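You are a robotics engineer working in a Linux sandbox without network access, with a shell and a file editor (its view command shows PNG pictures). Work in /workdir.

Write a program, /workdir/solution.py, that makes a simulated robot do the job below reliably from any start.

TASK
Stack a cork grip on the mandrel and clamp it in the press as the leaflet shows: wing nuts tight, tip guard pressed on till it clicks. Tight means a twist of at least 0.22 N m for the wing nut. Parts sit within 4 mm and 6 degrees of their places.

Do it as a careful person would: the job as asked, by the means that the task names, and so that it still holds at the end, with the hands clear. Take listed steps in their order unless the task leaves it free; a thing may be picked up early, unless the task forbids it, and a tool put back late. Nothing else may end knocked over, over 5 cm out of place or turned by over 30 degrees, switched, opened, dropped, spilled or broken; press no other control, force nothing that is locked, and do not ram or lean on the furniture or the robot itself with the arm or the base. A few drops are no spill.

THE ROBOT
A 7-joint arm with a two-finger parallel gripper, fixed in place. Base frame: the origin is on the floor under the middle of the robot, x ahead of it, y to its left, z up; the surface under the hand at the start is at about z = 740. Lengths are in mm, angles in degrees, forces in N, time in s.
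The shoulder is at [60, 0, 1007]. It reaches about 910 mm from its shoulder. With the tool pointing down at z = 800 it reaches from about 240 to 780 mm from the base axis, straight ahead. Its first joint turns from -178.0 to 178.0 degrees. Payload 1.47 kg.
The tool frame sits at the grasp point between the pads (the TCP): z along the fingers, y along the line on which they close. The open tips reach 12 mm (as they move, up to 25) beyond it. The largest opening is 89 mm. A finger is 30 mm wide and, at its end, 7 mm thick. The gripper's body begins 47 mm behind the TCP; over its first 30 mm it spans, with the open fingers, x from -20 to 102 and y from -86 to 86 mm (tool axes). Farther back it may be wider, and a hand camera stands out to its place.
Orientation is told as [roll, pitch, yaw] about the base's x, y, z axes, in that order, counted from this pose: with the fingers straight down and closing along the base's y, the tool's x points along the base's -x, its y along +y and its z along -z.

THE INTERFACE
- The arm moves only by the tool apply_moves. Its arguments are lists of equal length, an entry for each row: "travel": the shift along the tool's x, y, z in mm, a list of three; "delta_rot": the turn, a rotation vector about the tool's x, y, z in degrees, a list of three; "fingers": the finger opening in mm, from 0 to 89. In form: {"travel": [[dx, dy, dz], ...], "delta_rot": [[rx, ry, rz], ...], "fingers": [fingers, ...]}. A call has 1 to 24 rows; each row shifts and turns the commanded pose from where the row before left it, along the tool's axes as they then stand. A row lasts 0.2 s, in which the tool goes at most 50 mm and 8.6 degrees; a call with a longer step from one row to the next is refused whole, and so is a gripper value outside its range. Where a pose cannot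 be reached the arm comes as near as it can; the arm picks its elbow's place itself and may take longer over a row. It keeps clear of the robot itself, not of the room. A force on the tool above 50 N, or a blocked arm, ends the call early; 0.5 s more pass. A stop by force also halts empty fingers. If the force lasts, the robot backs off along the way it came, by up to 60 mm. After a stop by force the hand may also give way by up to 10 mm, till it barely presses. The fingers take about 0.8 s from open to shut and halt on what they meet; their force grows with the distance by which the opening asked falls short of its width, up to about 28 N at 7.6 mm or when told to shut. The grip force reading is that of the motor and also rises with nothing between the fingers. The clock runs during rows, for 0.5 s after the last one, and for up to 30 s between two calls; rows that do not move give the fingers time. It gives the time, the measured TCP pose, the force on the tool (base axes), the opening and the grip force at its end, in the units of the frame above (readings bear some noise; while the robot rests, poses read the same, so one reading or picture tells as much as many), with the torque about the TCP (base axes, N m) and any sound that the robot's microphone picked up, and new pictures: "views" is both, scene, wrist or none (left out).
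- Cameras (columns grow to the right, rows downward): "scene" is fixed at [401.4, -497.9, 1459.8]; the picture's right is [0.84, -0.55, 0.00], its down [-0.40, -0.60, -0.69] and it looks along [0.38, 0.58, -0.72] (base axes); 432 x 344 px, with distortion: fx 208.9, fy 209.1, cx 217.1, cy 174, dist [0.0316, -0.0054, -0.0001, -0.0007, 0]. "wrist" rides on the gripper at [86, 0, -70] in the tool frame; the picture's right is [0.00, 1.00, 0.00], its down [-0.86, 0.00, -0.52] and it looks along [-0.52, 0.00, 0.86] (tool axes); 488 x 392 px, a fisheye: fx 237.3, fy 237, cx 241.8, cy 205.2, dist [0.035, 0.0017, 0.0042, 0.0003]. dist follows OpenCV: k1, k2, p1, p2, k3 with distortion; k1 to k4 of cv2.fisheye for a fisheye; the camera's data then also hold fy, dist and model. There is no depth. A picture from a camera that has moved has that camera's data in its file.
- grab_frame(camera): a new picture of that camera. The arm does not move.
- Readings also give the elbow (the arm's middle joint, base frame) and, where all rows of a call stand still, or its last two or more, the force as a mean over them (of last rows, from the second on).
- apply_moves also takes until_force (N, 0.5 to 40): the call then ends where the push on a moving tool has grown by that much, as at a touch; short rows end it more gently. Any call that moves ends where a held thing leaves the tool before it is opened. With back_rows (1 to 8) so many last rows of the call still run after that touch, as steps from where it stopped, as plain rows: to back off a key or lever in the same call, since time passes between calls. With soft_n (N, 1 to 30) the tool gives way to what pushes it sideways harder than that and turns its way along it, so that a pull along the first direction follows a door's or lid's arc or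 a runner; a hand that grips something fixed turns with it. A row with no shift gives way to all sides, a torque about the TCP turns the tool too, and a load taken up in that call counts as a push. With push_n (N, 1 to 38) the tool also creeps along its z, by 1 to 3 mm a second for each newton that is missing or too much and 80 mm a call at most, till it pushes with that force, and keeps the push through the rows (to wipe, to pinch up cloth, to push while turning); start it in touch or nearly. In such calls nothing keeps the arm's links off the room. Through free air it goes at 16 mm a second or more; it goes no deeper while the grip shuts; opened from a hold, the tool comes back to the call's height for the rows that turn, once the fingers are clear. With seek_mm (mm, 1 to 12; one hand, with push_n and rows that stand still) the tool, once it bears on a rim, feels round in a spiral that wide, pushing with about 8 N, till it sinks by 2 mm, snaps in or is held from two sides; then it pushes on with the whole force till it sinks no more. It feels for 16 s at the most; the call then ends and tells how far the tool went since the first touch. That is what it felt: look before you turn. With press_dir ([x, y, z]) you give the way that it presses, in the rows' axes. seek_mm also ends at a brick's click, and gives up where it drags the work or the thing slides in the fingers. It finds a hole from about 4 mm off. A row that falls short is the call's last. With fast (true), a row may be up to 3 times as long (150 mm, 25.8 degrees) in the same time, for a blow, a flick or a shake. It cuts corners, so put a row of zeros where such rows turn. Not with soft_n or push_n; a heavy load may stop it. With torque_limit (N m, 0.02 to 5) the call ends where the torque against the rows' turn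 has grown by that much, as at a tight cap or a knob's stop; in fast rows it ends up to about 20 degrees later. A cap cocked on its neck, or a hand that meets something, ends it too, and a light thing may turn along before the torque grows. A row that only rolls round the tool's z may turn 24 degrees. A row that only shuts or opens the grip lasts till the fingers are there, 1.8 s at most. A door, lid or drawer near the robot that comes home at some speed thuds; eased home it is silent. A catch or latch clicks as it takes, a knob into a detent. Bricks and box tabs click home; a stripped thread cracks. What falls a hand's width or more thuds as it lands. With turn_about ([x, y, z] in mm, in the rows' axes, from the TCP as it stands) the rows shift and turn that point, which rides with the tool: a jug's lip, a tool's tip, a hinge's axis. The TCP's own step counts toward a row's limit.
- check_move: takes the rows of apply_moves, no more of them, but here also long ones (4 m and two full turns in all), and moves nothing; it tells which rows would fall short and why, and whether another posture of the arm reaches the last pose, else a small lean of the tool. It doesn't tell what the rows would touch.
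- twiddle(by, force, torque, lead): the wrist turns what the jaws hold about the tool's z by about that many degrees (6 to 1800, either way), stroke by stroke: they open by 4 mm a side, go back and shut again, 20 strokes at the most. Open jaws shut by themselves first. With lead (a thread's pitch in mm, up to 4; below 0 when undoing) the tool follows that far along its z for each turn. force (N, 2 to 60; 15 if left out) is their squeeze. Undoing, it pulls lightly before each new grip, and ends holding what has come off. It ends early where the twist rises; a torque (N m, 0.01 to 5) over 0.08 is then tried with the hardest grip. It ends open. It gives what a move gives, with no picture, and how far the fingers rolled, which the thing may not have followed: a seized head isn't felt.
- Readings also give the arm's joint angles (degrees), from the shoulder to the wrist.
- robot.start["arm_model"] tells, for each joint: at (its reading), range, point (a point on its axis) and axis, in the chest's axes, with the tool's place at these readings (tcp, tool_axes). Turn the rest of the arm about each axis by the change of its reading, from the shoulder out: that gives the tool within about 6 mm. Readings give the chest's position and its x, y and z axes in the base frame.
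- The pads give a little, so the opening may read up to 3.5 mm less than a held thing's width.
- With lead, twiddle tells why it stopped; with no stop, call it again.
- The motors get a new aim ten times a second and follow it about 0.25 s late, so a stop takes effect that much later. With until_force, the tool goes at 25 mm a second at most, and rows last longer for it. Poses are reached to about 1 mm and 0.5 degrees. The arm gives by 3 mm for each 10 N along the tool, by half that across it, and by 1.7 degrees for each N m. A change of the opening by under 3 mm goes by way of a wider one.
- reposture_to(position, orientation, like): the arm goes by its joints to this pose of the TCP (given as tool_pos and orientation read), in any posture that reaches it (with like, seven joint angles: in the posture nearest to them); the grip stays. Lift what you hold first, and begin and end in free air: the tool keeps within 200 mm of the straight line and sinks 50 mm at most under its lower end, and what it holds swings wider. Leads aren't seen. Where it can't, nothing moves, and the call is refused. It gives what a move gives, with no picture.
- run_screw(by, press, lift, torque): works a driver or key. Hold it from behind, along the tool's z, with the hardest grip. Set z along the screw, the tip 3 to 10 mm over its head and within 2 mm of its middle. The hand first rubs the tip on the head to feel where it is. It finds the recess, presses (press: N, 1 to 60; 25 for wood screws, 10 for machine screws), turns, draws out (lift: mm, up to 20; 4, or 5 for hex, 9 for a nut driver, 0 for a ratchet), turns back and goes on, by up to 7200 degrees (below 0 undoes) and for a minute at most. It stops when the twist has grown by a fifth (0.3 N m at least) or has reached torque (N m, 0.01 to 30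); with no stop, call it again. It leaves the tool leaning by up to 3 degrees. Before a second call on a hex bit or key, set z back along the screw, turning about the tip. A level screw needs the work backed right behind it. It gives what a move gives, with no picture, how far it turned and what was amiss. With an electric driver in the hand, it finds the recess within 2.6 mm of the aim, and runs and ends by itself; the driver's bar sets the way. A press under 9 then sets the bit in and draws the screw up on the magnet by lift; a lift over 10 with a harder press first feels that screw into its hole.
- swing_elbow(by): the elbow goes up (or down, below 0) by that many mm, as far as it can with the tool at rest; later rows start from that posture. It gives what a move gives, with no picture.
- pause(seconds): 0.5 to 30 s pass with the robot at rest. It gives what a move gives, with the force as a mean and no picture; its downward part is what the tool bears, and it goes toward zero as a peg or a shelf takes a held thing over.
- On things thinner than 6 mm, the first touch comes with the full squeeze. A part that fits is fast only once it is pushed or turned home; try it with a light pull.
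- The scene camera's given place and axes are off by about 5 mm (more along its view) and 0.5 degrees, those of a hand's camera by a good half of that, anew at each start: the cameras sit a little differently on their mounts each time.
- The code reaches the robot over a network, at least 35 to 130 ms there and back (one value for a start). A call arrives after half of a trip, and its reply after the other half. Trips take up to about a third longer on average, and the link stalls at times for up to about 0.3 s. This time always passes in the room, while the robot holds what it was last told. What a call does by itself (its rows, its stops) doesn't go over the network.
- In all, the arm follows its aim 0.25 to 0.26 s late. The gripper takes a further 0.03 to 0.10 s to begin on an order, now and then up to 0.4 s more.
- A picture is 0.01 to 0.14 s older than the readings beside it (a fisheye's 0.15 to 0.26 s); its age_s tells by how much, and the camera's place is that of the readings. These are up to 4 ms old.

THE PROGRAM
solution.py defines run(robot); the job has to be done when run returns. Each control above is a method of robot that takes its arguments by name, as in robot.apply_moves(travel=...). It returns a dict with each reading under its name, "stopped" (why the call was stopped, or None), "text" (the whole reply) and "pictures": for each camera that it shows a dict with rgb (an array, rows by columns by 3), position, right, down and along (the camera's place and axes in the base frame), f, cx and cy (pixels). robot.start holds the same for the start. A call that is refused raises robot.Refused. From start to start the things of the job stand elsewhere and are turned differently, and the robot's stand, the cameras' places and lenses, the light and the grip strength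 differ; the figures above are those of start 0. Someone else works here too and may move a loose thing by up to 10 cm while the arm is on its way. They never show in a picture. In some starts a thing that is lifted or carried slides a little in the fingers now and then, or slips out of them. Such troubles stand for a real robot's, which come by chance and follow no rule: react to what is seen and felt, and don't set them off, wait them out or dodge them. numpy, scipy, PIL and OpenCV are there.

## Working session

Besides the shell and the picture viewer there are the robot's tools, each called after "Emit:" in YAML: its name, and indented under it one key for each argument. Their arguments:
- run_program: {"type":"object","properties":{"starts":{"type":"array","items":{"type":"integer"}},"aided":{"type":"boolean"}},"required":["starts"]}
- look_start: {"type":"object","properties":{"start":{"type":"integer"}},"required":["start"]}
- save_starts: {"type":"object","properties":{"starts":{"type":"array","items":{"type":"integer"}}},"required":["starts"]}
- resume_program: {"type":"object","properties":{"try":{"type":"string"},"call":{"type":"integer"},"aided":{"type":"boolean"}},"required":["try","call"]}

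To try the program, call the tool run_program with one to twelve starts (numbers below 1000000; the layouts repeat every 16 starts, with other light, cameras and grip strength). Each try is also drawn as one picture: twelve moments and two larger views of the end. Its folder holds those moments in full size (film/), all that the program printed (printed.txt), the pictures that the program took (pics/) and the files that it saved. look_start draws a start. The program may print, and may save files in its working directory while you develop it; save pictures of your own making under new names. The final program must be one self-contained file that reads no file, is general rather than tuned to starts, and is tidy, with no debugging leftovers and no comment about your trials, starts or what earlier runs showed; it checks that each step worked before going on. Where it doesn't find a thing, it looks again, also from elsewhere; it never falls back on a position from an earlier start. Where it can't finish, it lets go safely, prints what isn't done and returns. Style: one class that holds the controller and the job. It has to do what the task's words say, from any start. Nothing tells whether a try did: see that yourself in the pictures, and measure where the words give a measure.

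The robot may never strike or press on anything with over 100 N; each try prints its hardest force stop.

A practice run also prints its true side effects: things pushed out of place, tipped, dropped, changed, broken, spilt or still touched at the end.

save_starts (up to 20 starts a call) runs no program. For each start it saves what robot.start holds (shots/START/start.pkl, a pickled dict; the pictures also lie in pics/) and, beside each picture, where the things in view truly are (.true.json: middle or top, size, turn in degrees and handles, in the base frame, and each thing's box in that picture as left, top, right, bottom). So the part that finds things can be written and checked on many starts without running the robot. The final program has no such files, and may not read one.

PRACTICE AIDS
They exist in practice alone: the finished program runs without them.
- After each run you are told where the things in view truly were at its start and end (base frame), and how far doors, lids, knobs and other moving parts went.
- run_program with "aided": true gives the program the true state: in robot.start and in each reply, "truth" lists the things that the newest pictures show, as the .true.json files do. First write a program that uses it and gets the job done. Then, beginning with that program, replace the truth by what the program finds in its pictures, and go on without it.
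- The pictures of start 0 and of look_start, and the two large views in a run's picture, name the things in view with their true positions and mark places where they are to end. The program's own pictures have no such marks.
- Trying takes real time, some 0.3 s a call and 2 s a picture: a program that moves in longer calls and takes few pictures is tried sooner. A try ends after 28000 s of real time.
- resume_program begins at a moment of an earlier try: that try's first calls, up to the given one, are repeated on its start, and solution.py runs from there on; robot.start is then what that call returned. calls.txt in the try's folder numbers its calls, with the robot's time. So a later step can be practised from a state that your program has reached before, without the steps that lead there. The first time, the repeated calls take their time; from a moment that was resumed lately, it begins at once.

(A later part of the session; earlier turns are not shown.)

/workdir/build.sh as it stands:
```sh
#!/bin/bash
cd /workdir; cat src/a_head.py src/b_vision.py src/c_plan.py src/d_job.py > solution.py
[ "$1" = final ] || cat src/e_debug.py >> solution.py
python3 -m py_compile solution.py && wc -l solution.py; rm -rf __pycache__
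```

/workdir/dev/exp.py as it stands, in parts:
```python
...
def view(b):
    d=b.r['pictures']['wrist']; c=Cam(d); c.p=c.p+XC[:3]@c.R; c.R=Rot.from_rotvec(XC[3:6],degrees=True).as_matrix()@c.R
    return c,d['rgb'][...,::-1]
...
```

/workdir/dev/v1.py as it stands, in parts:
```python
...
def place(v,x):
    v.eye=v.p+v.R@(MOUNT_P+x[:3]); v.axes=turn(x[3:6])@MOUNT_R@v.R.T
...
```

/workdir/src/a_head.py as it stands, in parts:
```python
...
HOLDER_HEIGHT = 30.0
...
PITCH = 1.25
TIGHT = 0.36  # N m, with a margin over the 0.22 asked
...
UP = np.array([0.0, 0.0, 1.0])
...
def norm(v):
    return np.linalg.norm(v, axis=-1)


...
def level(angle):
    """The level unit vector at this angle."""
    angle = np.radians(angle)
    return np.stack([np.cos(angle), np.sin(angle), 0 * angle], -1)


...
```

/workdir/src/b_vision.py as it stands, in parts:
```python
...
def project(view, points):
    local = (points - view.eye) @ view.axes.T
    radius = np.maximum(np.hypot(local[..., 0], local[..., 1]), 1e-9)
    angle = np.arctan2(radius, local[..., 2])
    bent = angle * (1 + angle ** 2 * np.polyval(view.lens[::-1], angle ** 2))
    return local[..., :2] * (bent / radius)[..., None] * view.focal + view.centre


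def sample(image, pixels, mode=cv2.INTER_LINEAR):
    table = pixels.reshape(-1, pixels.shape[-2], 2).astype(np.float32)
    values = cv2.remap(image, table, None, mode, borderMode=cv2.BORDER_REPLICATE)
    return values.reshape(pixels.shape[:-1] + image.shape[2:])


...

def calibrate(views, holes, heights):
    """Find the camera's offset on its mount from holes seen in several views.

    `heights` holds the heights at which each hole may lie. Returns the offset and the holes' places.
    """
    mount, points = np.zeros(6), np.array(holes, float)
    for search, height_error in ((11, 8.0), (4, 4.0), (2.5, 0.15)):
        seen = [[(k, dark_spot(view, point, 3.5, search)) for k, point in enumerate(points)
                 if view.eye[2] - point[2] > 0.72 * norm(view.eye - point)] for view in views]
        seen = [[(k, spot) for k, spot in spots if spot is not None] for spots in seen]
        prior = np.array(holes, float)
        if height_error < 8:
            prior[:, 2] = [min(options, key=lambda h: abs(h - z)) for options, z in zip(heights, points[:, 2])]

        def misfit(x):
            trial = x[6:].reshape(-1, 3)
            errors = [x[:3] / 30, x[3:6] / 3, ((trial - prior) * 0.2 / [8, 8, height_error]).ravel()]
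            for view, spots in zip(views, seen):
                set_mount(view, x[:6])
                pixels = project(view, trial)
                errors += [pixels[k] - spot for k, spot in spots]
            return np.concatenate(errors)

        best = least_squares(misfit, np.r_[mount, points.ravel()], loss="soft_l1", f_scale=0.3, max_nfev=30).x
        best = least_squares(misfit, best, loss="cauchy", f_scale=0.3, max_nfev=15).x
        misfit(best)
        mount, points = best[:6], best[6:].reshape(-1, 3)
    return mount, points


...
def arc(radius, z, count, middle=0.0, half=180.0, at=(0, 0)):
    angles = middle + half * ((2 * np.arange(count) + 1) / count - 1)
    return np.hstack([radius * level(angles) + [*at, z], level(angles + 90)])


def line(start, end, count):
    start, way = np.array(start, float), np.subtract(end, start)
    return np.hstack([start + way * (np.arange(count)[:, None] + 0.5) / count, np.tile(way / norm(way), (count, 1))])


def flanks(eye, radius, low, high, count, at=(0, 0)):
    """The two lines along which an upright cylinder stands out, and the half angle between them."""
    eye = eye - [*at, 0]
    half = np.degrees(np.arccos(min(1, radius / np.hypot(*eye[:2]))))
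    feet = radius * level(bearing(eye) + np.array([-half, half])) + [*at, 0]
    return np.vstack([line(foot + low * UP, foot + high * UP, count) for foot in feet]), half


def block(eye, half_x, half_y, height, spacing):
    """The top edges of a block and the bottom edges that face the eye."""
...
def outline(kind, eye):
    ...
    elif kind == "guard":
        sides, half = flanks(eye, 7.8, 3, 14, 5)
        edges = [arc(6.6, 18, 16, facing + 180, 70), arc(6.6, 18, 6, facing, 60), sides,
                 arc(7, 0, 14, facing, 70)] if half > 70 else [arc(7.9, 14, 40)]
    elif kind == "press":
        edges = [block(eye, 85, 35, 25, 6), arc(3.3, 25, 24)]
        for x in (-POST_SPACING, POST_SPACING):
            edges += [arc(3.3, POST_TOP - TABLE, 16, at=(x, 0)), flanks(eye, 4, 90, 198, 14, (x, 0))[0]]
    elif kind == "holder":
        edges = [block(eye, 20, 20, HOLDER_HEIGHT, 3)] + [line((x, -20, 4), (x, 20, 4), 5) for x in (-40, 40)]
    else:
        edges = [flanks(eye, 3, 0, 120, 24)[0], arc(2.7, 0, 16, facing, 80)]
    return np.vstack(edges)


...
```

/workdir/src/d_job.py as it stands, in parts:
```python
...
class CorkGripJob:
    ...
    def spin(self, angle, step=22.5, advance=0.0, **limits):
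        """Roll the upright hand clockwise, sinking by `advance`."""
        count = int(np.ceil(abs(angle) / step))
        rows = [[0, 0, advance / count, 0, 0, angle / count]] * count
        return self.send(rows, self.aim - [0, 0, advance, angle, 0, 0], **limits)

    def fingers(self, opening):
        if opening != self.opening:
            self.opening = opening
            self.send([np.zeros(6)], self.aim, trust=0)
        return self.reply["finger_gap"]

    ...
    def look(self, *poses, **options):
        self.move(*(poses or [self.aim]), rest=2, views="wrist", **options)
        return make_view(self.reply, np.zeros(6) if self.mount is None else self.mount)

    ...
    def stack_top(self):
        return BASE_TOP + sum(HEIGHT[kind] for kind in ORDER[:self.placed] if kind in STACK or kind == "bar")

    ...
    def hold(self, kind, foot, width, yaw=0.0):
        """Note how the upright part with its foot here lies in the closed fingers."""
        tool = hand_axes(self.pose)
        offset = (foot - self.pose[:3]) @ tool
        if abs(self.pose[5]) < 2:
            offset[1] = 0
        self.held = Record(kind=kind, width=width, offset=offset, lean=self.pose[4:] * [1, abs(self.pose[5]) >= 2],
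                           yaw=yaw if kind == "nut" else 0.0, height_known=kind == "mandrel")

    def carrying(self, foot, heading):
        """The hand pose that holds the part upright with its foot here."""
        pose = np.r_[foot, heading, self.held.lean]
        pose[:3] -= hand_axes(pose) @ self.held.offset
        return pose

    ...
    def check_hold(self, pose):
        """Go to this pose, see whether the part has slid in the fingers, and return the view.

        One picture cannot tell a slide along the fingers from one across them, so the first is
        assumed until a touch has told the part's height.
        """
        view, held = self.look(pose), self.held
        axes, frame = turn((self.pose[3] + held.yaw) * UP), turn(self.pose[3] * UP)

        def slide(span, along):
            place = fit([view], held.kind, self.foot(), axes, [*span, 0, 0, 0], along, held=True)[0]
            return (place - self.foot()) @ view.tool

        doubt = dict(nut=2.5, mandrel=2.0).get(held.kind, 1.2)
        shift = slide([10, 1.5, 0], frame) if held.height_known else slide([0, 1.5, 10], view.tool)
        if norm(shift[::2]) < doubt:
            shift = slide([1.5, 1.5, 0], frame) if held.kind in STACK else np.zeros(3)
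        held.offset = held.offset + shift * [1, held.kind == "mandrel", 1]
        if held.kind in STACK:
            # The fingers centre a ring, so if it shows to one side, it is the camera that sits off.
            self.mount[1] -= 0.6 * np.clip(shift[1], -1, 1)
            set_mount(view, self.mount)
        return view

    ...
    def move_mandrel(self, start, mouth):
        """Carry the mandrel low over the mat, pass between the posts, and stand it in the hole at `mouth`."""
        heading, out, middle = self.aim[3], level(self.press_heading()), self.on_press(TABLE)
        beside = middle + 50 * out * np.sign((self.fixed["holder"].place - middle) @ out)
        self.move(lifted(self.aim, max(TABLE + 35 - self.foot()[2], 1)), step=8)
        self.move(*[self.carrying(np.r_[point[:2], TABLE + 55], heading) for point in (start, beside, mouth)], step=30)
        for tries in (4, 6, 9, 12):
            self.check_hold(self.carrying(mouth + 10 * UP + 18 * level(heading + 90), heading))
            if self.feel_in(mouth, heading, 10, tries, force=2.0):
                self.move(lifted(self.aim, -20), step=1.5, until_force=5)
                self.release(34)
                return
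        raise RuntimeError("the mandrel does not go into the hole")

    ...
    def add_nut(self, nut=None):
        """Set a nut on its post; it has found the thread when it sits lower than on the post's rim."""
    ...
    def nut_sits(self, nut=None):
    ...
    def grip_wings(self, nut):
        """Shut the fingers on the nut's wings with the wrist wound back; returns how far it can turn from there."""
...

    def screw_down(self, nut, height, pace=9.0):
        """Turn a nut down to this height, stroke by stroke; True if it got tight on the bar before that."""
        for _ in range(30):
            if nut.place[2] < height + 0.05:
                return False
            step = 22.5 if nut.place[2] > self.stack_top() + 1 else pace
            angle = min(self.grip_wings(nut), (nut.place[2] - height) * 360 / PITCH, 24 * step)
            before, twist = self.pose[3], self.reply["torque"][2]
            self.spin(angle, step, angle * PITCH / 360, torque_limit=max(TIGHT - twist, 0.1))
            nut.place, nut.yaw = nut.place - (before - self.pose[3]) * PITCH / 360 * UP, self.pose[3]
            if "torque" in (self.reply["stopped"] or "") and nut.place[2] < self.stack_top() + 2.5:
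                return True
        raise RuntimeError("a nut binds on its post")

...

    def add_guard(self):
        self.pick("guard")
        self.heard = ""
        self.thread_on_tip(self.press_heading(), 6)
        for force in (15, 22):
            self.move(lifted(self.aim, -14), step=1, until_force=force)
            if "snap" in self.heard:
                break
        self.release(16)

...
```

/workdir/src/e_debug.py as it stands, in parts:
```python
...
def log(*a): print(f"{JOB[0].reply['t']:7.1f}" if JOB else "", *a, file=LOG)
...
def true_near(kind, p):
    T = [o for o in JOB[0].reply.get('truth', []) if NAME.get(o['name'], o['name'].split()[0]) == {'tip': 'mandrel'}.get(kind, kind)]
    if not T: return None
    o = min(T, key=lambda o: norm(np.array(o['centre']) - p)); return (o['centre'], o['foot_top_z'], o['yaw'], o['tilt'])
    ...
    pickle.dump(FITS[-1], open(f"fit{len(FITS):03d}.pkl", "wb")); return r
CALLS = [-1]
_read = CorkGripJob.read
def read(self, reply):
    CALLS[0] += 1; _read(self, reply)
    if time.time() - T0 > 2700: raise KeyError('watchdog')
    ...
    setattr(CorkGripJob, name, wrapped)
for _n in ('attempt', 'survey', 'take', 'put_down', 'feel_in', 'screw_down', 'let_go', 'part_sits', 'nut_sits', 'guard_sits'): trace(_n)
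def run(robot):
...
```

```bash
cd /workdir; cp -r src src_029; python3 - <<'E'
import re
def sub(f,a,b):
    s=open(f).read(); assert s.count(a)==1,(f,a,s.count(a)); open(f,'w').write(s.replace(a,b))
V='src/b_vision.py'; J='src/d_job.py'
sub(V,'''def calibrate(views''','''def find_foot(view, point, heading):
    """The held mandrel's foot near this point: where its dark stripe ends on the blue block below, or None."""
    spots = point + np.arange(-16, 16, 0.25)[:, None] * level(heading)
    stripe = spots[:, None] + [[-0.7], [0], [0.7]] * level(heading + 90)
    blue = sample(view.log[..., 2], project(view, stripe), cv2.INTER_CUBIC).mean(1)
    rise = ndimage.gaussian_filter1d(blue, 4, order=1)
    return spots[rise.argmax()] - 2.2 * level(heading) if rise.max() > 0.012 else None


def calibrate(views''')
sub(V,'''    elif kind == "holder":
        edges = [block(eye, 20, 20, HOLDER_HEIGHT, 3)] + [line((x, -20, 4), (x, 20, 4), 5) for x in (-40, 40)]
    else:
        edges = [flanks(eye, 3, 0, 120, 24)[0], arc(2.7, 0, 16, facing, 80)]
''','''    else:
        edges = [block(eye, 20, 20, HOLDER_HEIGHT, 3)] + [line((x, -20, 4), (x, 20, 4), 5) for x in (-40, 40)]
''')
sub(J,'''yaw=yaw if kind == "nut" else 0.0, height_known=kind == "mandrel")''','''yaw=yaw if kind == "nut" else 0.0, height_known=False)''')
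sub(J,'''        doubt = dict(nut=2.5, mandrel=2.0).get(held.kind, 1.2)
''','')
sub(J,'''        if norm(shift[::2]) < doubt:''','''        if norm(shift[::2]) < (2.5 if held.kind == "nut" else 1.2):''')
sub(J,'''shift * [1, held.kind == "mandrel", 1]''','''shift * [1, 0, 1]''')
sub(J,'''            self.check_hold(self.carrying(mouth + 10 * UP + 18 * level(heading + 90), heading))
''','''            view = self.look(self.carrying(mouth + 10 * UP + 11 * level(heading + 90), heading))
            foot = find_foot(view, self.foot(), self.pose[3])
            if foot is not None and norm(foot - self.foot()) > 2:
                self.held.offset = (foot - view.tcp) @ view.tool
''')
s=open(J).read()
a=s.index('    def screw_down('); b=s.index('    def add_guard(')
s=s[:a]+'''    def turn_nut(self, nut, angle, step, **limits):
        """Turn the gripped nut and follow it down its thread; True if a limit ended the turn early."""
        before = self.pose[3]
        stopped = self.spin(angle, step, angle * PITCH / 360, **limits)
        nut.place, nut.yaw = nut.place - (before - self.pose[3]) * PITCH / 360 * UP, self.pose[3]
        return stopped

    def screw_down(self, nut, height):
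        """Run a nut down, stroke by stroke, until it is at this height or bears on the bar."""
        for _ in range(30):
            left = (nut.place[2] - height) * 360 / PITCH
            if left < 15:
                return
            step = 22.5 if nut.place[2] > self.stack_top() + 0.5 else 9.0
            stopped = self.turn_nut(nut, min(self.grip_wings(nut), left), step, torque_limit=0.3)
            if stopped and nut.place[2] < self.stack_top() + 2.5:
                return
        raise RuntimeError("a nut binds on its post")

    def tighten(self, nut):
        """Give a nut one stroke in small steps; True once it stands against the full twist with the hand at rest."""
        for _ in range(min(int(self.grip_wings(nut) / 14), 8)):
            self.turn_nut(nut, 14, 5.0)
            if self.reply["torque"][2] > TIGHT:
                return True
        return False

    def clamp(self):
        """Run both nuts down to the bar, then tighten them in turn, the higher one first so that the bar stays level."""
        for nut in self.nuts:
            if not self.nut_sits(nut):
                self.add_nut(nut)
        self.screw_down(self.nuts[0], self.stack_top() + 0.4)
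        self.screw_down(self.nuts[1], self.stack_top() - 1.5)
        loose = self.nuts
        for _ in range(20):
            nut = max(loose, key=lambda nut: nut.place[2])
            if self.tighten(nut):
                loose = [other for other in loose if other is not nut]
            if not loose:
                self.fingers(46)
                return
        raise RuntimeError("a nut turns without getting tight")

'''+s[b:]
open(J,'w').write(s)
D='src/e_debug.py'
sub(D,"'screw_down', 'let_go'","'screw_down', 'tighten', 'let_go'")
sub(D,"CALLS = [-1]\n","""_foot = find_foot
def find_foot(view, point, heading):
    r = _foot(view, point, heading); log('  foot', None if r is None else r - point, 'true', true_near('mandrel', point))
    FITS.append(dict(who='foot', kind='mandrel', place=point, out=r, placed=JOB[0].placed, mount=JOB[0].mount.copy(), reply={k: v for k, v in JOB[0].reply.items() if k != 'text'}))
    pickle.dump(FITS[-1], open(f"fit{len(FITS):03d}.pkl", "wb")); return r
CALLS = [-1]
""")
sub(D,"> 2700","> 3300")
E
./build.sh; grep -n "grip_wings" -A14 src/d_job.py | sed -n 1,18p
```

```text
1217 solution.py
416:    def grip_wings(self, nut):
417-        """Shut the fingers on the nut's wings with the wrist wound back; returns how far it can turn from there."""
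418-        end = bearing(nut.place) - 85
419-        heading = end + 15 + (nut.yaw - end - 15) % 180
420-        pose = np.r_[nut.place + 35.3 * UP, heading, 0, 0]
421-        self.fingers(46)
422-        if norm((self.aim - pose)[:3]) > 5:
423-            self.move(lifted(self.aim, max(1, pose[2] + 25 - self.aim[2])), lifted(pose, 25), pose)
424-        else:
425-            self.spin(self.aim[3] - heading)
426-        if norm((self.pose - pose)[:3]) > 1 or norm((self.pose - pose)[3:]) > 1:
427-            self.move(pose)
428-        if not 1.5 < self.fingers(0) < 13:
429-            raise RuntimeError("the fingers did not close on a nut's wings")
430-        return heading - end
--
446:            stopped = self.turn_nut(nut, min(self.grip_wings(nut), left), step, torque_limit=0.3)
447-            if stopped and nut.place[2] < self.stack_top() + 2.5:
```

```bash
cd /workdir; python3 - <<'E'
def sub(f,a,b):
    s=open(f).read(); assert s.count(a)==1,(f,a,s.count(a)); open(f,'w').write(s.replace(a,b))
sub('src/d_job.py','count = int(np.ceil(abs(angle) / step))','count = int(np.ceil(max(abs(angle) / step, 1)))')
E
./build.sh
```

```text
1217 solution.py
```

Emit:
run_program:
  starts: [16,17,18,19]
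  aided: true

```text
start 16: the program ran to its end; ended at 744 s after 413 calls; force stops 0; side effects: none; picture: runs/031_start16/film.png
truly, at the start (base frame, mm): steel mandrel middle [731.0, 198.0, 851.0], turned 90.0 degrees; black cork ring middle [664.0, 267.0, 746.0], turned -89.0 degrees; red cork ring middle [643.0, -374.0, 746.0], turned -79.0 degrees; plain cork ring middle [766.0, 159.0, 746.0], turned 92.0 degrees; plain cork ring middle [497.0, 28.0, 746.0], turned -106.0 degrees; long cork ring middle [689.0, 83.0, 753.0], turned 4.0 degrees; green cork ring middle [721.0, -28.0, 746.0], turned 134.0 degrees; long cork ring middle [444.0, -3.0, 753.0], turned -173.0 degrees; plain cork ring middle [606.0, 233.0, 746.0], turned -105.0 degrees; red cork ring middle [418.0, -94.0, 746.0], turned -139.0 degrees; black cork ring middle [676.0, 349.0, 746.0], turned 50.0 degrees; press bar middle [521.0, -184.0, 747.0], turned 12.0 degrees; wing nut middle [508.0, 160.0, 750.0], turned 52.0 degrees; wing nut middle [730.0, -289.0, 750.0], turned 12.0 degrees; tip guard middle [306.0, -232.0, 749.0], turned 137.0 degrees
truly, at the end (base frame, mm): steel mandrel middle [600.0, 30.0, 849.0], turned 91.0 degrees; red cork ring middle [600.0, 30.0, 898.0], turned -47.0 degrees; plain cork ring middle [600.0, 30.0, 885.0], turned 104.0 degrees; plain cork ring middle [600.0, 30.0, 809.0], turned -174.0 degrees; long cork ring middle [600.0, 30.0, 828.0], turned -6.0 degrees; green cork ring middle [600.0, 30.0, 847.0], turned 114.0 degrees; long cork ring middle [600.0, 30.0, 866.0], turned -107.0 degrees; plain cork ring middle [600.0, 30.0, 797.0], turned -143.0 degrees; red cork ring middle [600.0, 30.0, 784.0], turned -137.0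 degrees; black cork ring middle [600.0, 30.0, 771.0], turned 10.0 degrees; press bar middle [601.0, 29.0, 924.0], turned 90.0 degrees; wing nut middle [600.0, 90.0, 942.0], turned 14.0 degrees; wing nut middle [600.0, -30.0, 941.0], turned 166.0 degrees; tip guard middle [600.0, 30.0, 952.0], turned 173.0 degrees; cork grip leaflet middle [869.0, -254.0, 873.0], turned -91.0 degrees
long: the fingers closed to 0 mm at the long part
Done: the grip is stacked and clamped, and the tip guard is on.
probe 932.27 [0.22, 0.48, 0.45, 0.46]
probe 931.49 [0.71, 0.76, 0.88, 0.86]
real 974

start 17: the program ran to its end; ended at 683 s after 394 calls; force stops 0; side effects: none; picture: runs/031_start17/film.png
truly, at the start (base frame, mm): steel mandrel middle [731.0, 148.0, 851.0], turned 90.0 degrees; black cork ring middle [673.0, 46.0, 746.0], turned -20.0 degrees; red cork ring middle [771.0, -81.0, 746.0], turned 28.0 degrees; plain cork ring middle [437.0, 50.0, 746.0], turned -160.0 degrees; plain cork ring middle [502.0, -278.0, 746.0], turned -83.0 degrees; long cork ring middle [868.0, 154.0, 753.0], turned 62.0 degrees; green cork ring middle [819.0, -23.0, 746.0], turned -91.0 degrees; long cork ring middle [785.0, 76.0, 753.0], turned 74.0 degrees; plain cork ring middle [585.0, 145.0, 746.0], turned 39.0 degrees; red cork ring middle [709.0, -41.0, 746.0], turned 157.0 degrees; black cork ring middle [723.0, 275.0, 746.0], turned -174.0 degrees; press bar middle [703.0, -263.0, 747.0], turned 88.0 degrees; wing nut middle [490.0, 220.0, 750.0], turned -59.0 degrees; wing nut middle [444.0, -299.0, 750.0], turned 2.0 degrees; tip guard middle [493.0, -75.0, 749.0], turned -137.0 degrees
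truly, at the end (base frame, mm): plain cork ring middle [600.0, -20.0, 797.0], turned -163.0 degrees; plain cork ring middle [600.0, -20.0, 809.0], turned -46.0 degrees; long cork ring middle [600.0, -20.0, 866.0], turned 43.0 degrees; green cork ring middle [600.0, -20.0, 847.0], turned -65.0 degrees; long cork ring middle [600.0, -20.0, 828.0], turned 62.0 degrees; red cork ring middle [600.0, -20.0, 784.0], turned 176.0 degrees; black cork ring middle [600.0, -20.0, 771.0], turned 165.0 degrees; press bar middle [600.0, -21.0, 924.0], turned 90.0 degrees; wing nut middle [600.0, -80.0, 941.0], turned 137.0 degrees; wing nut middle [600.0, 40.0, 942.0], turned 84.0 degrees; tip guard middle [600.0, -21.0, 952.0], turned 60.0 degrees; cork grip leaflet middle [912.0, -318.0, 873.0], turned -88.0 degrees
guard: the fingers closed to 0 mm at the guard part
Done: the grip is stacked and clamped, and the tip guard is on.
probe 932.51 [0.24, 0.36, 0.38, 0.47]
probe 931.46 [0.8, 0.82, 0.86, 0.9]
real 998

start 18: the program ran to its end; ended at 662 s after 380 calls; force stops 0; side effects: none; picture: runs/031_start18/film.png
truly, at the start (base frame, mm): steel mandrel middle [731.0, 198.0, 851.0], turned 90.0 degrees; black cork ring middle [747.0, 101.0, 746.0], turned 75.0 degrees; red cork ring middle [376.0, -105.0, 746.0], turned -171.0 degrees; plain cork ring middle [525.0, 330.0, 746.0], turned 45.0 degrees; plain cork ring middle [512.0, 42.0, 746.0], turned -4.0 degrees; long cork ring middle [679.0, 277.0, 753.0], turned 138.0 degrees; green cork ring middle [585.0, -264.0, 746.0], turned 114.0 degrees; long cork ring middle [628.0, 471.0, 753.0], turned 173.0 degrees; plain cork ring middle [505.0, 267.0, 746.0], turned 72.0 degrees; red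 cork ring middle [392.0, -389.0, 746.0], turned -162.0 degrees; black cork ring middle [804.0, 4.0, 746.0], turned 63.0 degrees; press bar middle [714.0, -277.0, 747.0], turned 100.0 degrees; wing nut middle [619.0, 377.0, 750.0], turned -55.0 degrees; wing nut middle [643.0, -109.0, 750.0], turned 37.0 degrees; tip guard middle [466.0, -3.0, 749.0], turned -47.0 degrees
truly, at the end (base frame, mm): black cork ring middle [600.0, 30.0, 771.0], turned 77.0 degrees; red cork ring middle [600.0, 30.0, 784.0], turned -163.0 degrees; plain cork ring middle [600.0, 30.0, 809.0], turned 16.0 degrees; long cork ring middle [600.0, 30.0, 828.0], turned 110.0 degrees; green cork ring middle [600.0, 30.0, 847.0], turned 127.0 degrees; long cork ring middle [600.0, 30.0, 866.0], turned 134.0 degrees; plain cork ring middle [600.0, 30.0, 797.0], turned 51.0 degrees; press bar middle [600.0, 29.0, 925.0], turned 90.0 degrees; wing nut middle [600.0, 90.0, 943.0], turned 118.0 degrees; wing nut middle [600.0, -30.0, 941.0], turned 136.0 degrees; cork grip leaflet middle [891.0, -290.0, 873.0], turned -93.0 degrees
Done: the grip is stacked and clamped, and the tip guard is on.
probe 932.61 [0.13, 0.34, 0.37, 0.37]
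probe 931.49 [0.7, 0.73, 0.72, 0.8]
real 1272

start 19: the program ran to its end; ended at 755 s after 442 calls; force stops 0; side effects: none; picture: runs/031_start19/film.png
truly, at the start (base frame, mm): steel mandrel middle [781.0, 148.0, 851.0], turned 90.0 degrees; black cork ring middle [844.0, 255.0, 746.0], turned 0.0 degrees; red cork ring middle [517.0, -130.0, 746.0], turned 170.0 degrees; plain cork ring middle [448.0, -56.0, 746.0], turned -133.0 degrees; plain cork ring middle [702.0, -201.0, 746.0], turned 58.0 degrees; long cork ring middle [681.0, 159.0, 753.0], turned 120.0 degrees; green cork ring middle [761.0, -62.0, 746.0], turned 94.0 degrees; long cork ring middle [525.0, 82.0, 753.0], turned 136.0 degrees; plain cork ring middle [580.0, 304.0, 746.0], turned -163.0 degrees; red cork ring middle [629.0, -283.0, 746.0], turned 15.0 degrees; black cork ring middle [868.0, 144.0, 746.0], turned -104.0 degrees; press bar middle [683.0, -405.0, 747.0], turned 87.0 degrees; wing nut middle [559.0, -13.0, 750.0], turned 158.0 degrees; wing nut middle [485.0, -302.0, 750.0], turned -104.0 degrees; tip guard middle [628.0, -330.0, 749.0], turned 11.0 degrees
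truly, at the end (base frame, mm): red cork ring middle [650.0, -20.0, 784.0], turned -170.0 degrees; plain cork ring middle [650.0, -20.0, 797.0], turned -138.0 degrees; plain cork ring middle [651.0, -20.0, 885.0], turned 78.0 degrees; long cork ring middle [650.0, -20.0, 866.0], turned 97.0 degrees; green cork ring middle [650.0, -20.0, 847.0], turned 110.0 degrees; long cork ring middle [650.0, -20.0, 828.0], turned 110.0 degrees; plain cork ring middle [650.0, -20.0, 809.0], turned 147.0 degrees; red cork ring middle [651.0, -20.0, 898.0], turned 59.0 degrees; black cork ring middle [650.0, -20.0, 771.0], turned -105.0 degrees; press bar middle [650.0, -21.0, 924.0], turned 90.0 degrees; wing nut middle [650.0, -80.0, 941.0], turned 166.0 degrees; wing nut middle [650.0, 40.0, 942.0], turned 69.0 degrees; tip guard middle [650.0, -20.0, 952.0], turned 40.0 degrees; cork grip leaflet middle [899.0, -371.0, 873.0], turned -92.0 degrees
bar: the bar does not go over the posts
Done: the grip is stacked and clamped, and the tip guard is on.
probe 932.46 [0.2, 0.3, 0.41, 0.41]
probe 931.48 [0.82, 0.79, 0.82, 0.84]
real 1177
```

```bash
cd /workdir; grep -n -B12 -A1 "^.\{8\}! " runs/031_start16/log.txt | cut -c1-230; grep -A3 "^.\{8\}parts" runs/031_start16/log.txt | grep parts | cut -c1-500; echo; grep -n -B9 -A1 "^.\{8\}! " runs/031_start17/log.txt | cut -c1-230;  grep -A3 "^.\{8\}parts" runs/031_start17/log.txt | grep parts | cut -c1-500
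```

```text
137-  172.2   fit <genexpr> top [600.2  30.9 817.1] d [0.3 1.4 1.3] [0. 0. 0.] s 0.66 true None
138-  172.2   fit <genexpr> top [599.1  30.7 804.8] d [-0.8  1.2  1.7] [0. 0. 0.] s 0.31 true None
139-  172.2 < part_sits True
140-  172.2 > attempt long real 197
141-  172.2 > take ('long', array([443.8,  -3.5, 769.5,  -0.4,   0. ,   0. ]), 31.5, 45.5, np.float64(2.9)) real 197
142-  174.1       take 5 [ 443.5   -4.9 1010.9   -0.5    0.2   -0. ] err [-0.3 -1.4  0.9 -0.1  0.2 -0. ] F [0.0, 0.2, -0.2] Tz 0.0 gap 45.3   
143-  175.9       take 6 [442.7  -3.1 838.9  -0.5  -0.3   0. ] err [-1.1  0.4 -0.6 -0.1 -0.3  0. ] F [0.2, -0.3, 0.4] Tz -0.02 gap 45.3   
144-  175.9   fit take long [443.7  -2.9 740. ] d [-0.1  0.6  0. ] [0. 0. 0.] s 0.74 true ([444.0, -3.0, 753.0], [740.0, 765.0], -173.0, 0)
145-  177.0       take 1 [443.5  -1.6 798.5  -0.6  -0.2   0. ] err [-0.2  1.3  1.  -0.2 -0.2  0. ] F [0.0, -0.4, -0.4] Tz -0.01 gap 45.3   
146-  178.8       take 6 [444.7  -3.1 769.4  -0.6  -0.2   0. ] err [ 1.  -0.2 -0.1 -0.2 -0.2  0. ] F [0.4, 1.0, -0.1] Tz 0.0 gap 45.3   
147-  180.0       take 1 [444.3  -2.8 769.5  -0.5  -0.2   0. ] err [ 0.3  0.2  0.  -0.  -0.1  0. ] F [-0.2, 0.2, -0.2] Tz -0.02 gap 0.0   
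148-  181.4       take 1 [444.3  -2.9 769.5  -0.6  -0.2   0. ] err [ 0.3  0.1  0.  -0.1 -0.1  0. ] F [0.7, -0.1, 0.1] Tz -0.02 gap 45.2   
149:  181.4 !  take the fingers closed to 0 mm at the long part
150-  181.4 > let_go real 208
   28.9 parts [-0.1  2.7  0.   0.1  0.1  0.3] bar 521 -184 0.85; red 418 -94 0.94; long 444 -3 0.77; plain 606 233 0.81; plain 497 27 0.78; red 644 -374 0.94; long 689 82 0.78; green 721 -29 0.72; black 676 349 0.68; black 664 267 0.69; plain 766 159 0.75; guard 306 -232 0.99; nut 731 -289 0.74; nut 507 160 0.73; press 600 30 0.68; holder 730 200 0.68;
   28.9 > attempt fetching parts real 43
  209.8 parts [-0.1  1.4  0.   0.1  0.1  0.3] bar 522 -183 0.82; long 512 4 0.76; red 644 -372 0.93; long 688 83 0.76; green 721 -27 0.73; black 663 267 0.68; plain 766 160 0.77; guard 307 -232 0.99; nut 731 -288 0.72; nut 507 161 0.69; press 600 30 0.68; holder 730 200 0.68;

514-  586.6       take 1 [ 599.   -79.  1010.   -49.8   -0.     0.2] err [-0.4  0.7  0.  -0.5  0.1  0.2] F [0.8, 0.3, -0.2] Tz 0.05 gap 45.5   
515-  587.8       take 3 [ 491.6  -73.6 1009.8  -49.3    0.2   -0.2] err [-1.4  1.3 -0.2 -0.7  0.2 -0.2] F [-0.4, 0.3, -0.4] Tz -0.03 gap 29.3   
516-  589.6       take 6 [492.  -74.7 838.4 -48.8  -0.1   0. ] err [-1.   0.2 -0.6 -0.2 -0.1  0. ] F [-0.2, 0.3, -0.3] Tz -0.01 gap 29.3   
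517-  589.6   fit take guard [493.1 -74.3 740. ] d [0.1 0.6 0. ] [0. 0. 0.] s 1.08 true ([493.0, -75.0, 749.0], [740.0, 758.0], -137.0, 0)
518-  590.4       take 1 [494.3 -75.4 798.1 -48.9  -0.2  -0.1] err [ 1.2 -1.1  1.1 -0.3 -0.2 -0.1] F [0.8, 0.4, 0.8] Tz -0.02 gap 29.3   
519-  592.1       take 6 [494.2 -73.9 769.3 -48.8  -0.1  -0.1] err [ 1.1  0.4  0.3 -0.2 -0.1 -0.1] F [0.4, 0.0, 0.7] Tz 0.03 gap 29.3   
520-  592.9       take 1 [494.2 -73.9 769.3 -48.3  -0.1   0. ] err [ 1.1  0.4  0.3  0.3 -0.1  0. ] F [-0.1, 0.3, 0.2] Tz -0.02 gap 29.3   
521-  594.1       take 1 [494.2 -73.9 769.3 -48.3  -0.1   0. ] err [ 0.8  0.3  0.2  0.2 -0.1  0. ] F [0.6, 0.5, 0.0] Tz -0.05 gap 0.2   
522-  595.2       take 1 [494.2 -73.9 769.3 -48.3  -0.1   0. ] err [ 0.8  0.3  0.2  0.2 -0.1  0. ] F [0.2, -0.2, -0.8] Tz -0.01 gap 30.1   
523:  595.2 !  take the fingers closed to 0 mm at the guard part
524-  595.2 > let_go real 799
   28.5 parts [-3.2  1.   0.9  0.2  0.   0.3] bar 703 -263 0.96; plain 437 50 0.85; red 708 -41 1.00; red 771 -81 1.04; plain 502 -278 0.86; plain 585 145 0.87; long 785 76 0.89; long 867 154 0.89; green 819 -23 0.82; black 723 275 0.80; black 672 45 0.75; guard 493 -75 1.02; nut 444 -299 0.79; nut 490 220 0.84; press 600 -20 0.75; holder 730 150 0.72;
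   28.5 > attempt fetching parts real 46
  625.0 parts [-3.2  0.3  0.9  0.2  0.   0.3] guard 527 17 0.79; press 600 -20 0.75; holder 730 150 0.72;
```

```bash
cd /workdir; sed -n '/> attempt bar/,/> attempt nut/p' runs/031_start19/log.txt | cut -c1-250 | grep -v "listcomp\|survey  *[0-9]"
```

```text
  308.5 > attempt bar real 379
  308.5 > take ('bar', array([ 682.6, -406.6,  768.7,  -92.8,   17. ,    0. ]), 40, 54, np.float64(3.7)) real 379
  312.6       take 13 [ 649.9 -384.8 1011.6  -92.9   17.1   -0.1] err [ 1.1 -0.3  1.6 -0.1  0.1 -0.1] F [1.3, 0.0, -0.1] Tz -0.01 gap 53.8   
  314.4       take 6 [ 683.1 -405.   836.7  -92.9   17.1   -0. ] err [ 0.5  1.6 -2.  -0.1  0.1 -0. ] F [0.2, 0.5, 0.5] Tz 0.0 gap 53.8   
  314.4   fit take bar [ 683.9 -403.   740. ] d [1.2 2.4 0. ] [ 0.   0.  -0.1] s 0.89 true ([683.0, -405.0, 747.0], [740.0, 755.0], 87.0, 0)
  316.0       take 1 [ 684.5 -404.9  798.   -92.9   17.1   -0.1] err [ 0.7 -0.7  1.3  0.   0.1 -0.1] F [0.1, 0.5, -0.6] Tz 0.0 gap 53.8   
  318.5       take 6 [ 683.2 -403.6  770.8  -92.8   17.1    0. ] err [-0.6  0.6  2.1  0.1  0.1  0. ] F [-0.1, 0.4, -0.8] Tz 0.01 gap 53.8   
  319.2       take 1 [ 683.1 -404.4  769.9  -92.9   17.1   -0.1] err [-0.7 -0.2  1.2  0.   0.1 -0.1] F [1.0, 0.1, 0.9] Tz 0.01 gap 53.8   
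  320.9       take 1 [ 683.4 -404.3  769.7  -92.9   17.     0. ] err [-0.2 -0.1  0.7  0.  -0.   0. ] F [-1.0, 0.1, 0.1] Tz 0.0 gap 40.2   
  323.4       take 6 [ 648.2 -384.5 1009.5  -92.9   16.9    0. ] err [-1.7 -2.3 -0.5  0.  -0.1  0. ] F [0.4, 0.0, 0.0] Tz 0.02 gap 40.2 foot [ 648.3 -383.2  979.8] 
  325.9       thread_on_tip 9 [ 650.8    6.1 1024.   -89.9   16.9    0.2] err [ 1.3  0.8  1.3  0.1 -0.1  0.2] F [0.0, -0.2, 0.4] Tz -0.01 gap 40.2 foot [650.9   7.4 994.3] 
  327.8       check_hold 3 [ 649.8    6.7 1024.1  -89.9   17.     0.3] err [0.3 1.4 1.4 0.1 0.  0.3] F [0.0, 0.3, -0.1] Tz -0.02 gap 40.2 foot [649.9   8.  994.4] 
  327.8   fit slide bar [649.8   7.9 994.2] d [0.  0.1 0.2] [0. 0. 0.] s 0.78 true ([650.0, 6.0, 1002.0], [994.0, 1010.0], 90.0, 0)
  327.8 > feel_in [649.5 -20.2 955. ] -89.95210737493255 7 3 real 395
  328.9       touch_down 1 [649.1 -20.8 991.  -90.   16.9  -0.1] err [-0.4  0.7 -0.7 -0.  -0.1 -0.1] F [0.2, 0.1, 0.2] Tz 0.04 gap 40.2 foot [649.1 -19.5 961.3] 
  331.1       touch_down 12 [649.5 -22.1 984.3 -90.   16.9  -0.1] err [-0.  -0.6  9.6 -0.  -0.1 -0.1] F [-0.3, 0.5, 0.7] Tz -0.01 gap 40.2 foot [649.5 -20.8 954.6] stopped in row 8: the force on the tool changed by as much as was aske
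  332.0       touch_down 2 [650.8 -21.1 988.3 -90.   17.   -0.1] err [ 1.3 -0.1  0.5 -0.   0.  -0.1] F [0.0, 1.0, -1.2] Tz 0.01 gap 40.2 foot [650.8 -19.8 958.6] 
  333.7       touch_down 9 [649.5 -21.5 984.4 -90.   16.9  -0.1] err [-0.  -0.5  9.7 -0.  -0.1 -0.1] F [-0.5, -0.2, -0.3] Tz 0.02 gap 40.2 foot [649.5 -20.2 954.7] stopped in row 5: the force on the tool changed by as much as was aske
  334.6       touch_down 2 [650.4 -20.3 987.9 -90.   16.9  -0.1] err [ 0.4  0.4 -0.  -0.  -0.1 -0.1] F [-0.2, -0.8, -1.0] Tz 0.0 gap 40.2 foot [650.4 -19.  958.2] 
  337.0       touch_down 9 [650.9 -20.8 974.8 -90.   16.9  -0.1] err [ 0.9 -0.1  0.1 -0.  -0.1 -0.1] F [0.2, 0.1, -0.3] Tz 0.01 gap 40.2 foot [650.9 -19.5 945.1] 
  337.0 < feel_in True
  337.9       touch_down 2 [648.9 -21.8 975.9 -90.   16.9  -0.1] err [-0.6 -0.3  0.1 -0.  -0.1 -0.1] F [0.7, 0.2, -0.5] Tz 0.0 gap 40.2 foot [648.9 -20.5 946.2] 
  340.0       touch_down 12 [649.4 -20.4 967.4 -90.   16.9  -0.1] err [-0.1  1.1  8.2 -0.  -0.1 -0.1] F [1.2, 1.9, -0.6] Tz 0.0 gap 40.2 foot [649.4 -19.1 937.7] stopped in row 8: the force on the tool changed by as much as was aske
  340.8       add_bar 1 [649.5 -20.5 970.1 -89.8  16.9  -0.1] err [ 0.1 -0.1  0.7  0.2  0.   0. ] F [1.1, 2.6, -1.6] Tz 0.06 gap 40.2 foot [649.4 -19.2 940.4] 
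  341.8       touch_down 2 [648.5 -22.7 972.1 -89.9  17.3  -0.2] err [-1.  -1.2  1.   0.1  0.3 -0.2] F [-0.2, -0.3, -0.3] Tz -0.01 gap 40.2 foot [648.4 -21.6 942.4] 
  343.2       touch_down 9 [648.8 -22.4 971.  -90.   17.2   0.4] err [-0.7 -0.9 11.8 -0.   0.2  0.4] F [0.4, 0.2, -0.5] Tz 0.0 gap 40.2 foot [649.  -21.2 941.3] stopped in row 4: the force on the tool changed by as much as was aske
  344.0       add_bar 1 [648.7 -22.6 973.  -90.1  17.3   0.4] err [-0.1 -0.2  0.  -0.1  0.1  0. ] F [-0.2, -0.7, -0.7] Tz -0.01 gap 40.2 foot [648.9 -21.5 943.3] 
  344.9       touch_down 2 [648.8 -21.1 973.5 -88.9  17.2  -0.2] err [-0.8  0.4 -0.5 -0.1  0.2 -0.2] F [-0.1, 0.0, -1.4] Tz 0.0 gap 40.2 foot [648.7 -19.9 943.8] 
  346.5       touch_down 10 [649.8 -21.9 970.7 -88.9  17.2  -0.2] err [ 0.2 -0.4 11.5 -0.1  0.2 -0.2] F [0.3, 0.9, -0.1] Tz 0.0 gap 40.2 foot [649.7 -20.7 941. ] stopped in row 5: the force on the tool changed by as much as was aske
  347.3       add_bar 1 [649.8 -21.8 972.7 -88.9  17.2  -0.2] err [0.  0.1 0.  0.  0.  0. ] F [0.2, 0.2, -1.2] Tz 0.03 gap 40.2 foot [649.7 -20.6 943. ] 
  348.2       touch_down 2 [649.7 -21.5 973.7 -90.9  16.8  -0.2] err [ 0.2 -0.   0.   0.3 -0.2 -0.2] F [0.6, 0.1, -0.8] Tz -0.02 gap 40.2 foot [649.6 -20.1 944. ] 
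  349.8       touch_down 10 [649.9 -21.4 970.7 -91.   17.1  -0.1] err [ 0.4  0.1 11.5  0.2  0.1 -0.1] F [-0.7, 0.3, 0.9] Tz 0.0 gap 40.2 foot [649.9 -20.2 941. ] stopped in row 5: the force on the tool changed by as much as was aske
  350.5       add_bar 1 [649.8 -21.6 972.9 -91.   17.   -0.1] err [-0.1 -0.2  0.2  0.  -0.1  0. ] F [-0.1, 0.1, -1.4] Tz -0.01 gap 40.2 foot [649.8 -20.3 943.2] 
  351.4       touch_down 2 [648.9 -21.3 973.6 -90.   16.5   0. ] err [-0.6  0.2 -0.3 -0.  -0.5  0. ] F [0.1, 0.7, -0.7] Tz -0.02 gap 40.2 foot [648.9 -19.7 943.9] 
  353.2       touch_down 10 [649.6 -21.9 970.9 -90.1  16.9   0.1] err [ 0.1 -0.4 11.7 -0.1 -0.1  0.1] F [-0.3, -0.6, 0.0] Tz -0.01 gap 40.2 foot [649.7 -20.6 941.2] stopped in row 6: the force on the tool changed by as much as was aske
  353.9       add_bar 1 [650.6 -21.9 973.7 -90.1  16.9   0.1] err [1.  0.  0.8 0.  0.  0. ] F [0.0, 0.5, 0.6] Tz -0.02 gap 40.2 foot [650.7 -20.6 944. ] 
  353.9 > let_go real 502
  353.9 > put_down real 502
  354.8       put_down 1 [ 649.8  -21.9 1011.7  -90.    17.     0.1] err [-0.1  0.   1.7  0.1  0.1  0. ] F [0.6, -0.4, -1.0] Tz -0.01 gap 40.2 foot [649.8 -20.6 982. ] 
  358.5       put_down 15 [ 455.5 -140.6  791.6  -17.    16.9    0.2] err [-1.2 -0.2 -0.1  0.1 -0.1  0.2] F [-0.1, -1.3, -0.5] Tz 0.01 gap 40.2 foot [ 454.2 -140.1  761.9] 
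  361.0       put_down 12 [ 456.  -140.4  769.5  -17.1   16.9    0.1] err [-0.7 -0.  11.8 -0.  -0.1  0.1] F [-0.8, 0.2, -0.2] Tz -0.01 gap 40.2 foot [ 454.7 -140.   739.8] stopped in row 9: the force on the tool changed by as much as was aske
  361.9       release 1 [ 456.1 -140.1  769.5  -17.1   17.     0.1] err [0.1 0.3 0.  0.  0.1 0. ] F [0.5, 0.8, -0.4] Tz 0.0 gap 50.7   
  363.9       let_go 7 [ 457.4 -139.2 1010.5  -17.    17.1    0.1] err [1.4 1.2 0.5 0.1 0.2 0. ] F [-0.2, 0.5, 0.2] Tz -0.01 gap 50.7   
  364.6       let_go 1 [ 456.2 -140.1 1010.4  -17.1   17.     0.1] err [0.2 0.3 0.4 0.  0.1 0. ] F [-0.1, -0.3, -0.5] Tz 0.02 gap 50.7   
  364.6 > survey real 515
  389.7 parts [-1.7 -0.7 -4.7 -0.1 -0.1  0.1] bar 457 -140 0.91; guard 628 -330 1.00; nut 559 -12 0.80; nut 485 -301 0.81; press 650 -20 0.71; holder 780 150 0.68;
  389.7 > take ('bar', array([ 456.6, -140. ,  765.3,  -17.1,    0. ,    0. ]), 40, 54, np.float64(6.7)) real 545
  394.7       take 12 [ 456.6 -141.4 1011.4  -17.     0.1    0.2] err [-0.  -1.4  1.4  0.1  0.1  0.2] F [0.1, -0.2, -0.4] Tz 0.0 gap 53.7   
  396.4       take 6 [ 455.9 -137.9  834.2  -17.     0.1    0.2] err [-0.7  2.1 -1.1  0.1  0.1  0.2] F [-0.4, 0.0, 0.0] Tz -0.03 gap 53.7   
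  396.4   fit take bar [ 456.  -140.2  740. ] d [-0.7 -0.1  0. ] [ 0.   0.  -0.2] s 0.90 true ([456.0, -140.0, 747.0], [740.0, 755.0], 163.0, 0)
  397.3       take 1 [ 455.7 -140.7  792.3  -17.    -0.3   -0.4] err [-0.3 -0.5 -1.   0.2 -0.3 -0.4] F [0.6, 0.1, 0.1] Tz 0.0 gap 53.7   
  399.1       take 6 [ 457.2 -141.4  765.7  -17.3   -0.     0. ] err [ 1.2 -1.2  0.4 -0.1 -0.   0. ] F [-0.1, 0.7, -0.3] Tz 0.0 gap 53.7   
  399.9       take 1 [ 456.1 -141.6  765.7  -17.3   -0.    -0.1] err [ 0.1 -1.4  0.4 -0.1 -0.  -0.1] F [0.9, -0.9, 0.2] Tz -0.01 gap 53.7   
  401.8       take 1 [ 456.4 -140.8  765.5  -17.3   -0.    -0.1] err [ 0.4 -0.2  0.1 -0.  -0.  -0.1] F [1.0, 0.2, 0.9] Tz 0.01 gap 39.9   
  403.5       take 6 [ 456.4 -141.4 1011.2  -17.3   -0.     0. ] err [ 0.4 -1.2  1.2 -0.1 -0.   0. ] F [-0.3, -1.3, 0.2] Tz -0.01 gap 39.9 foot [ 455.8 -141.2  985.7] 
  406.1       thread_on_tip 10 [ 650.6    0.1 1018.7  -90.     0.3   -0.1] err [ 1.1  0.9  0.2 -0.   0.3 -0.1] F [-0.1, -0.1, -0.6] Tz 0.03 gap 39.9 foot [650.6   0.6 993.2] 
  407.2       check_hold 3 [ 649.1   -0.8 1018.1  -89.9   -0.3   -0.1] err [-0.4 -0.  -0.4  0.1 -0.3 -0.1] F [-0.3, -1.4, -0.9] Tz 0.02 gap 39.9 foot [649.1  -0.1 992.6] 
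  407.2   fit slide bar [649.   -0.1 993.1] d [ 0.   0.  -0.5] [0. 0. 0.] s 0.87 true ([649.0, -1.0, 1000.0], [992.0, 1008.0], 90.0, 0)
  407.2 > feel_in [649.5 -20.2 955. ] -89.95210737493255 7 3 real 566
  408.2       touch_down 1 [650.  -20.6 986.3 -89.9  -0.3   0. ] err [ 0.5  0.2 -1.2  0.1 -0.3  0. ] F [-0.1, 0.0, -2.0] Tz -0.02 gap 39.9 foot [650.  -19.9 960.8] 
  411.1       touch_down 12 [649.2 -21.1 970.5 -89.9  -0.3  -0.1] err [-0.3 -0.3  0.   0.1 -0.3 -0.1] F [-0.1, 0.6, -0.1] Tz -0.01 gap 39.9 foot [649.2 -20.4 945. ] 
  411.1 < feel_in True
  412.1       touch_down 2 [650.4 -19.9 972.3 -89.9   0.2  -0.1] err [ 0.9  0.9  0.8  0.1  0.2 -0.1] F [-0.1, 0.4, -1.2] Tz 0.05 gap 39.9 foot [650.4 -19.4 946.8] 
  415.0       touch_down 12 [649.3 -20.3 953.7 -90.   -0.    0. ] err [-0.2  0.5 -1.3 -0.   0.   0. ] F [0.7, 1.0, -1.2] Tz -0.07 gap 39.9 foot [649.3 -19.7 928.2] 
  416.8       add_bar 7 [649.5 -20.6 942.1 -90.   -0.    0. ] err [-0.   0.2  8.2 -0.   0.   0. ] F [0.6, 0.1, 0.8] Tz 0.0 gap 39.9 foot [649.5 -20.  916.6] stopped in row 6: the force on the tool changed by as much as was aske
  417.8       release 1 [648.5 -20.4 942.3 -90.   -0.    0. ] err [-1.   0.2  0.2  0.  -0.   0. ] F [-0.1, 0.3, -0.2] Tz -0.04 gap 50.3   
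  417.8 > part_sits real 607
  421.7       looks_at 17 [ 676.5  -20.  1020.4    0.3    0.     0.2] err [-0.3  0.2  0.4  0.3  0.   0.2] F [-0.2, -0.1, -0.6] Tz 0.0 gap 50.3   
  421.7   fit <genexpr> bar [648.7 -20.6 915.7] d [-0.8 -0.4 -1.7] [0. 0. 0.] s 0.72 true ([650.0, -21.0, 924.0], [916.0, 931.0], 90.0, 0)
  421.7   fit <genexpr> top [649.8 -21.3 919.2] d [ 0.3 -1.1  1.8] [0. 0. 0.] s 0.27 true None
  421.7 < part_sits True
  421.7 > attempt nut real 610
```

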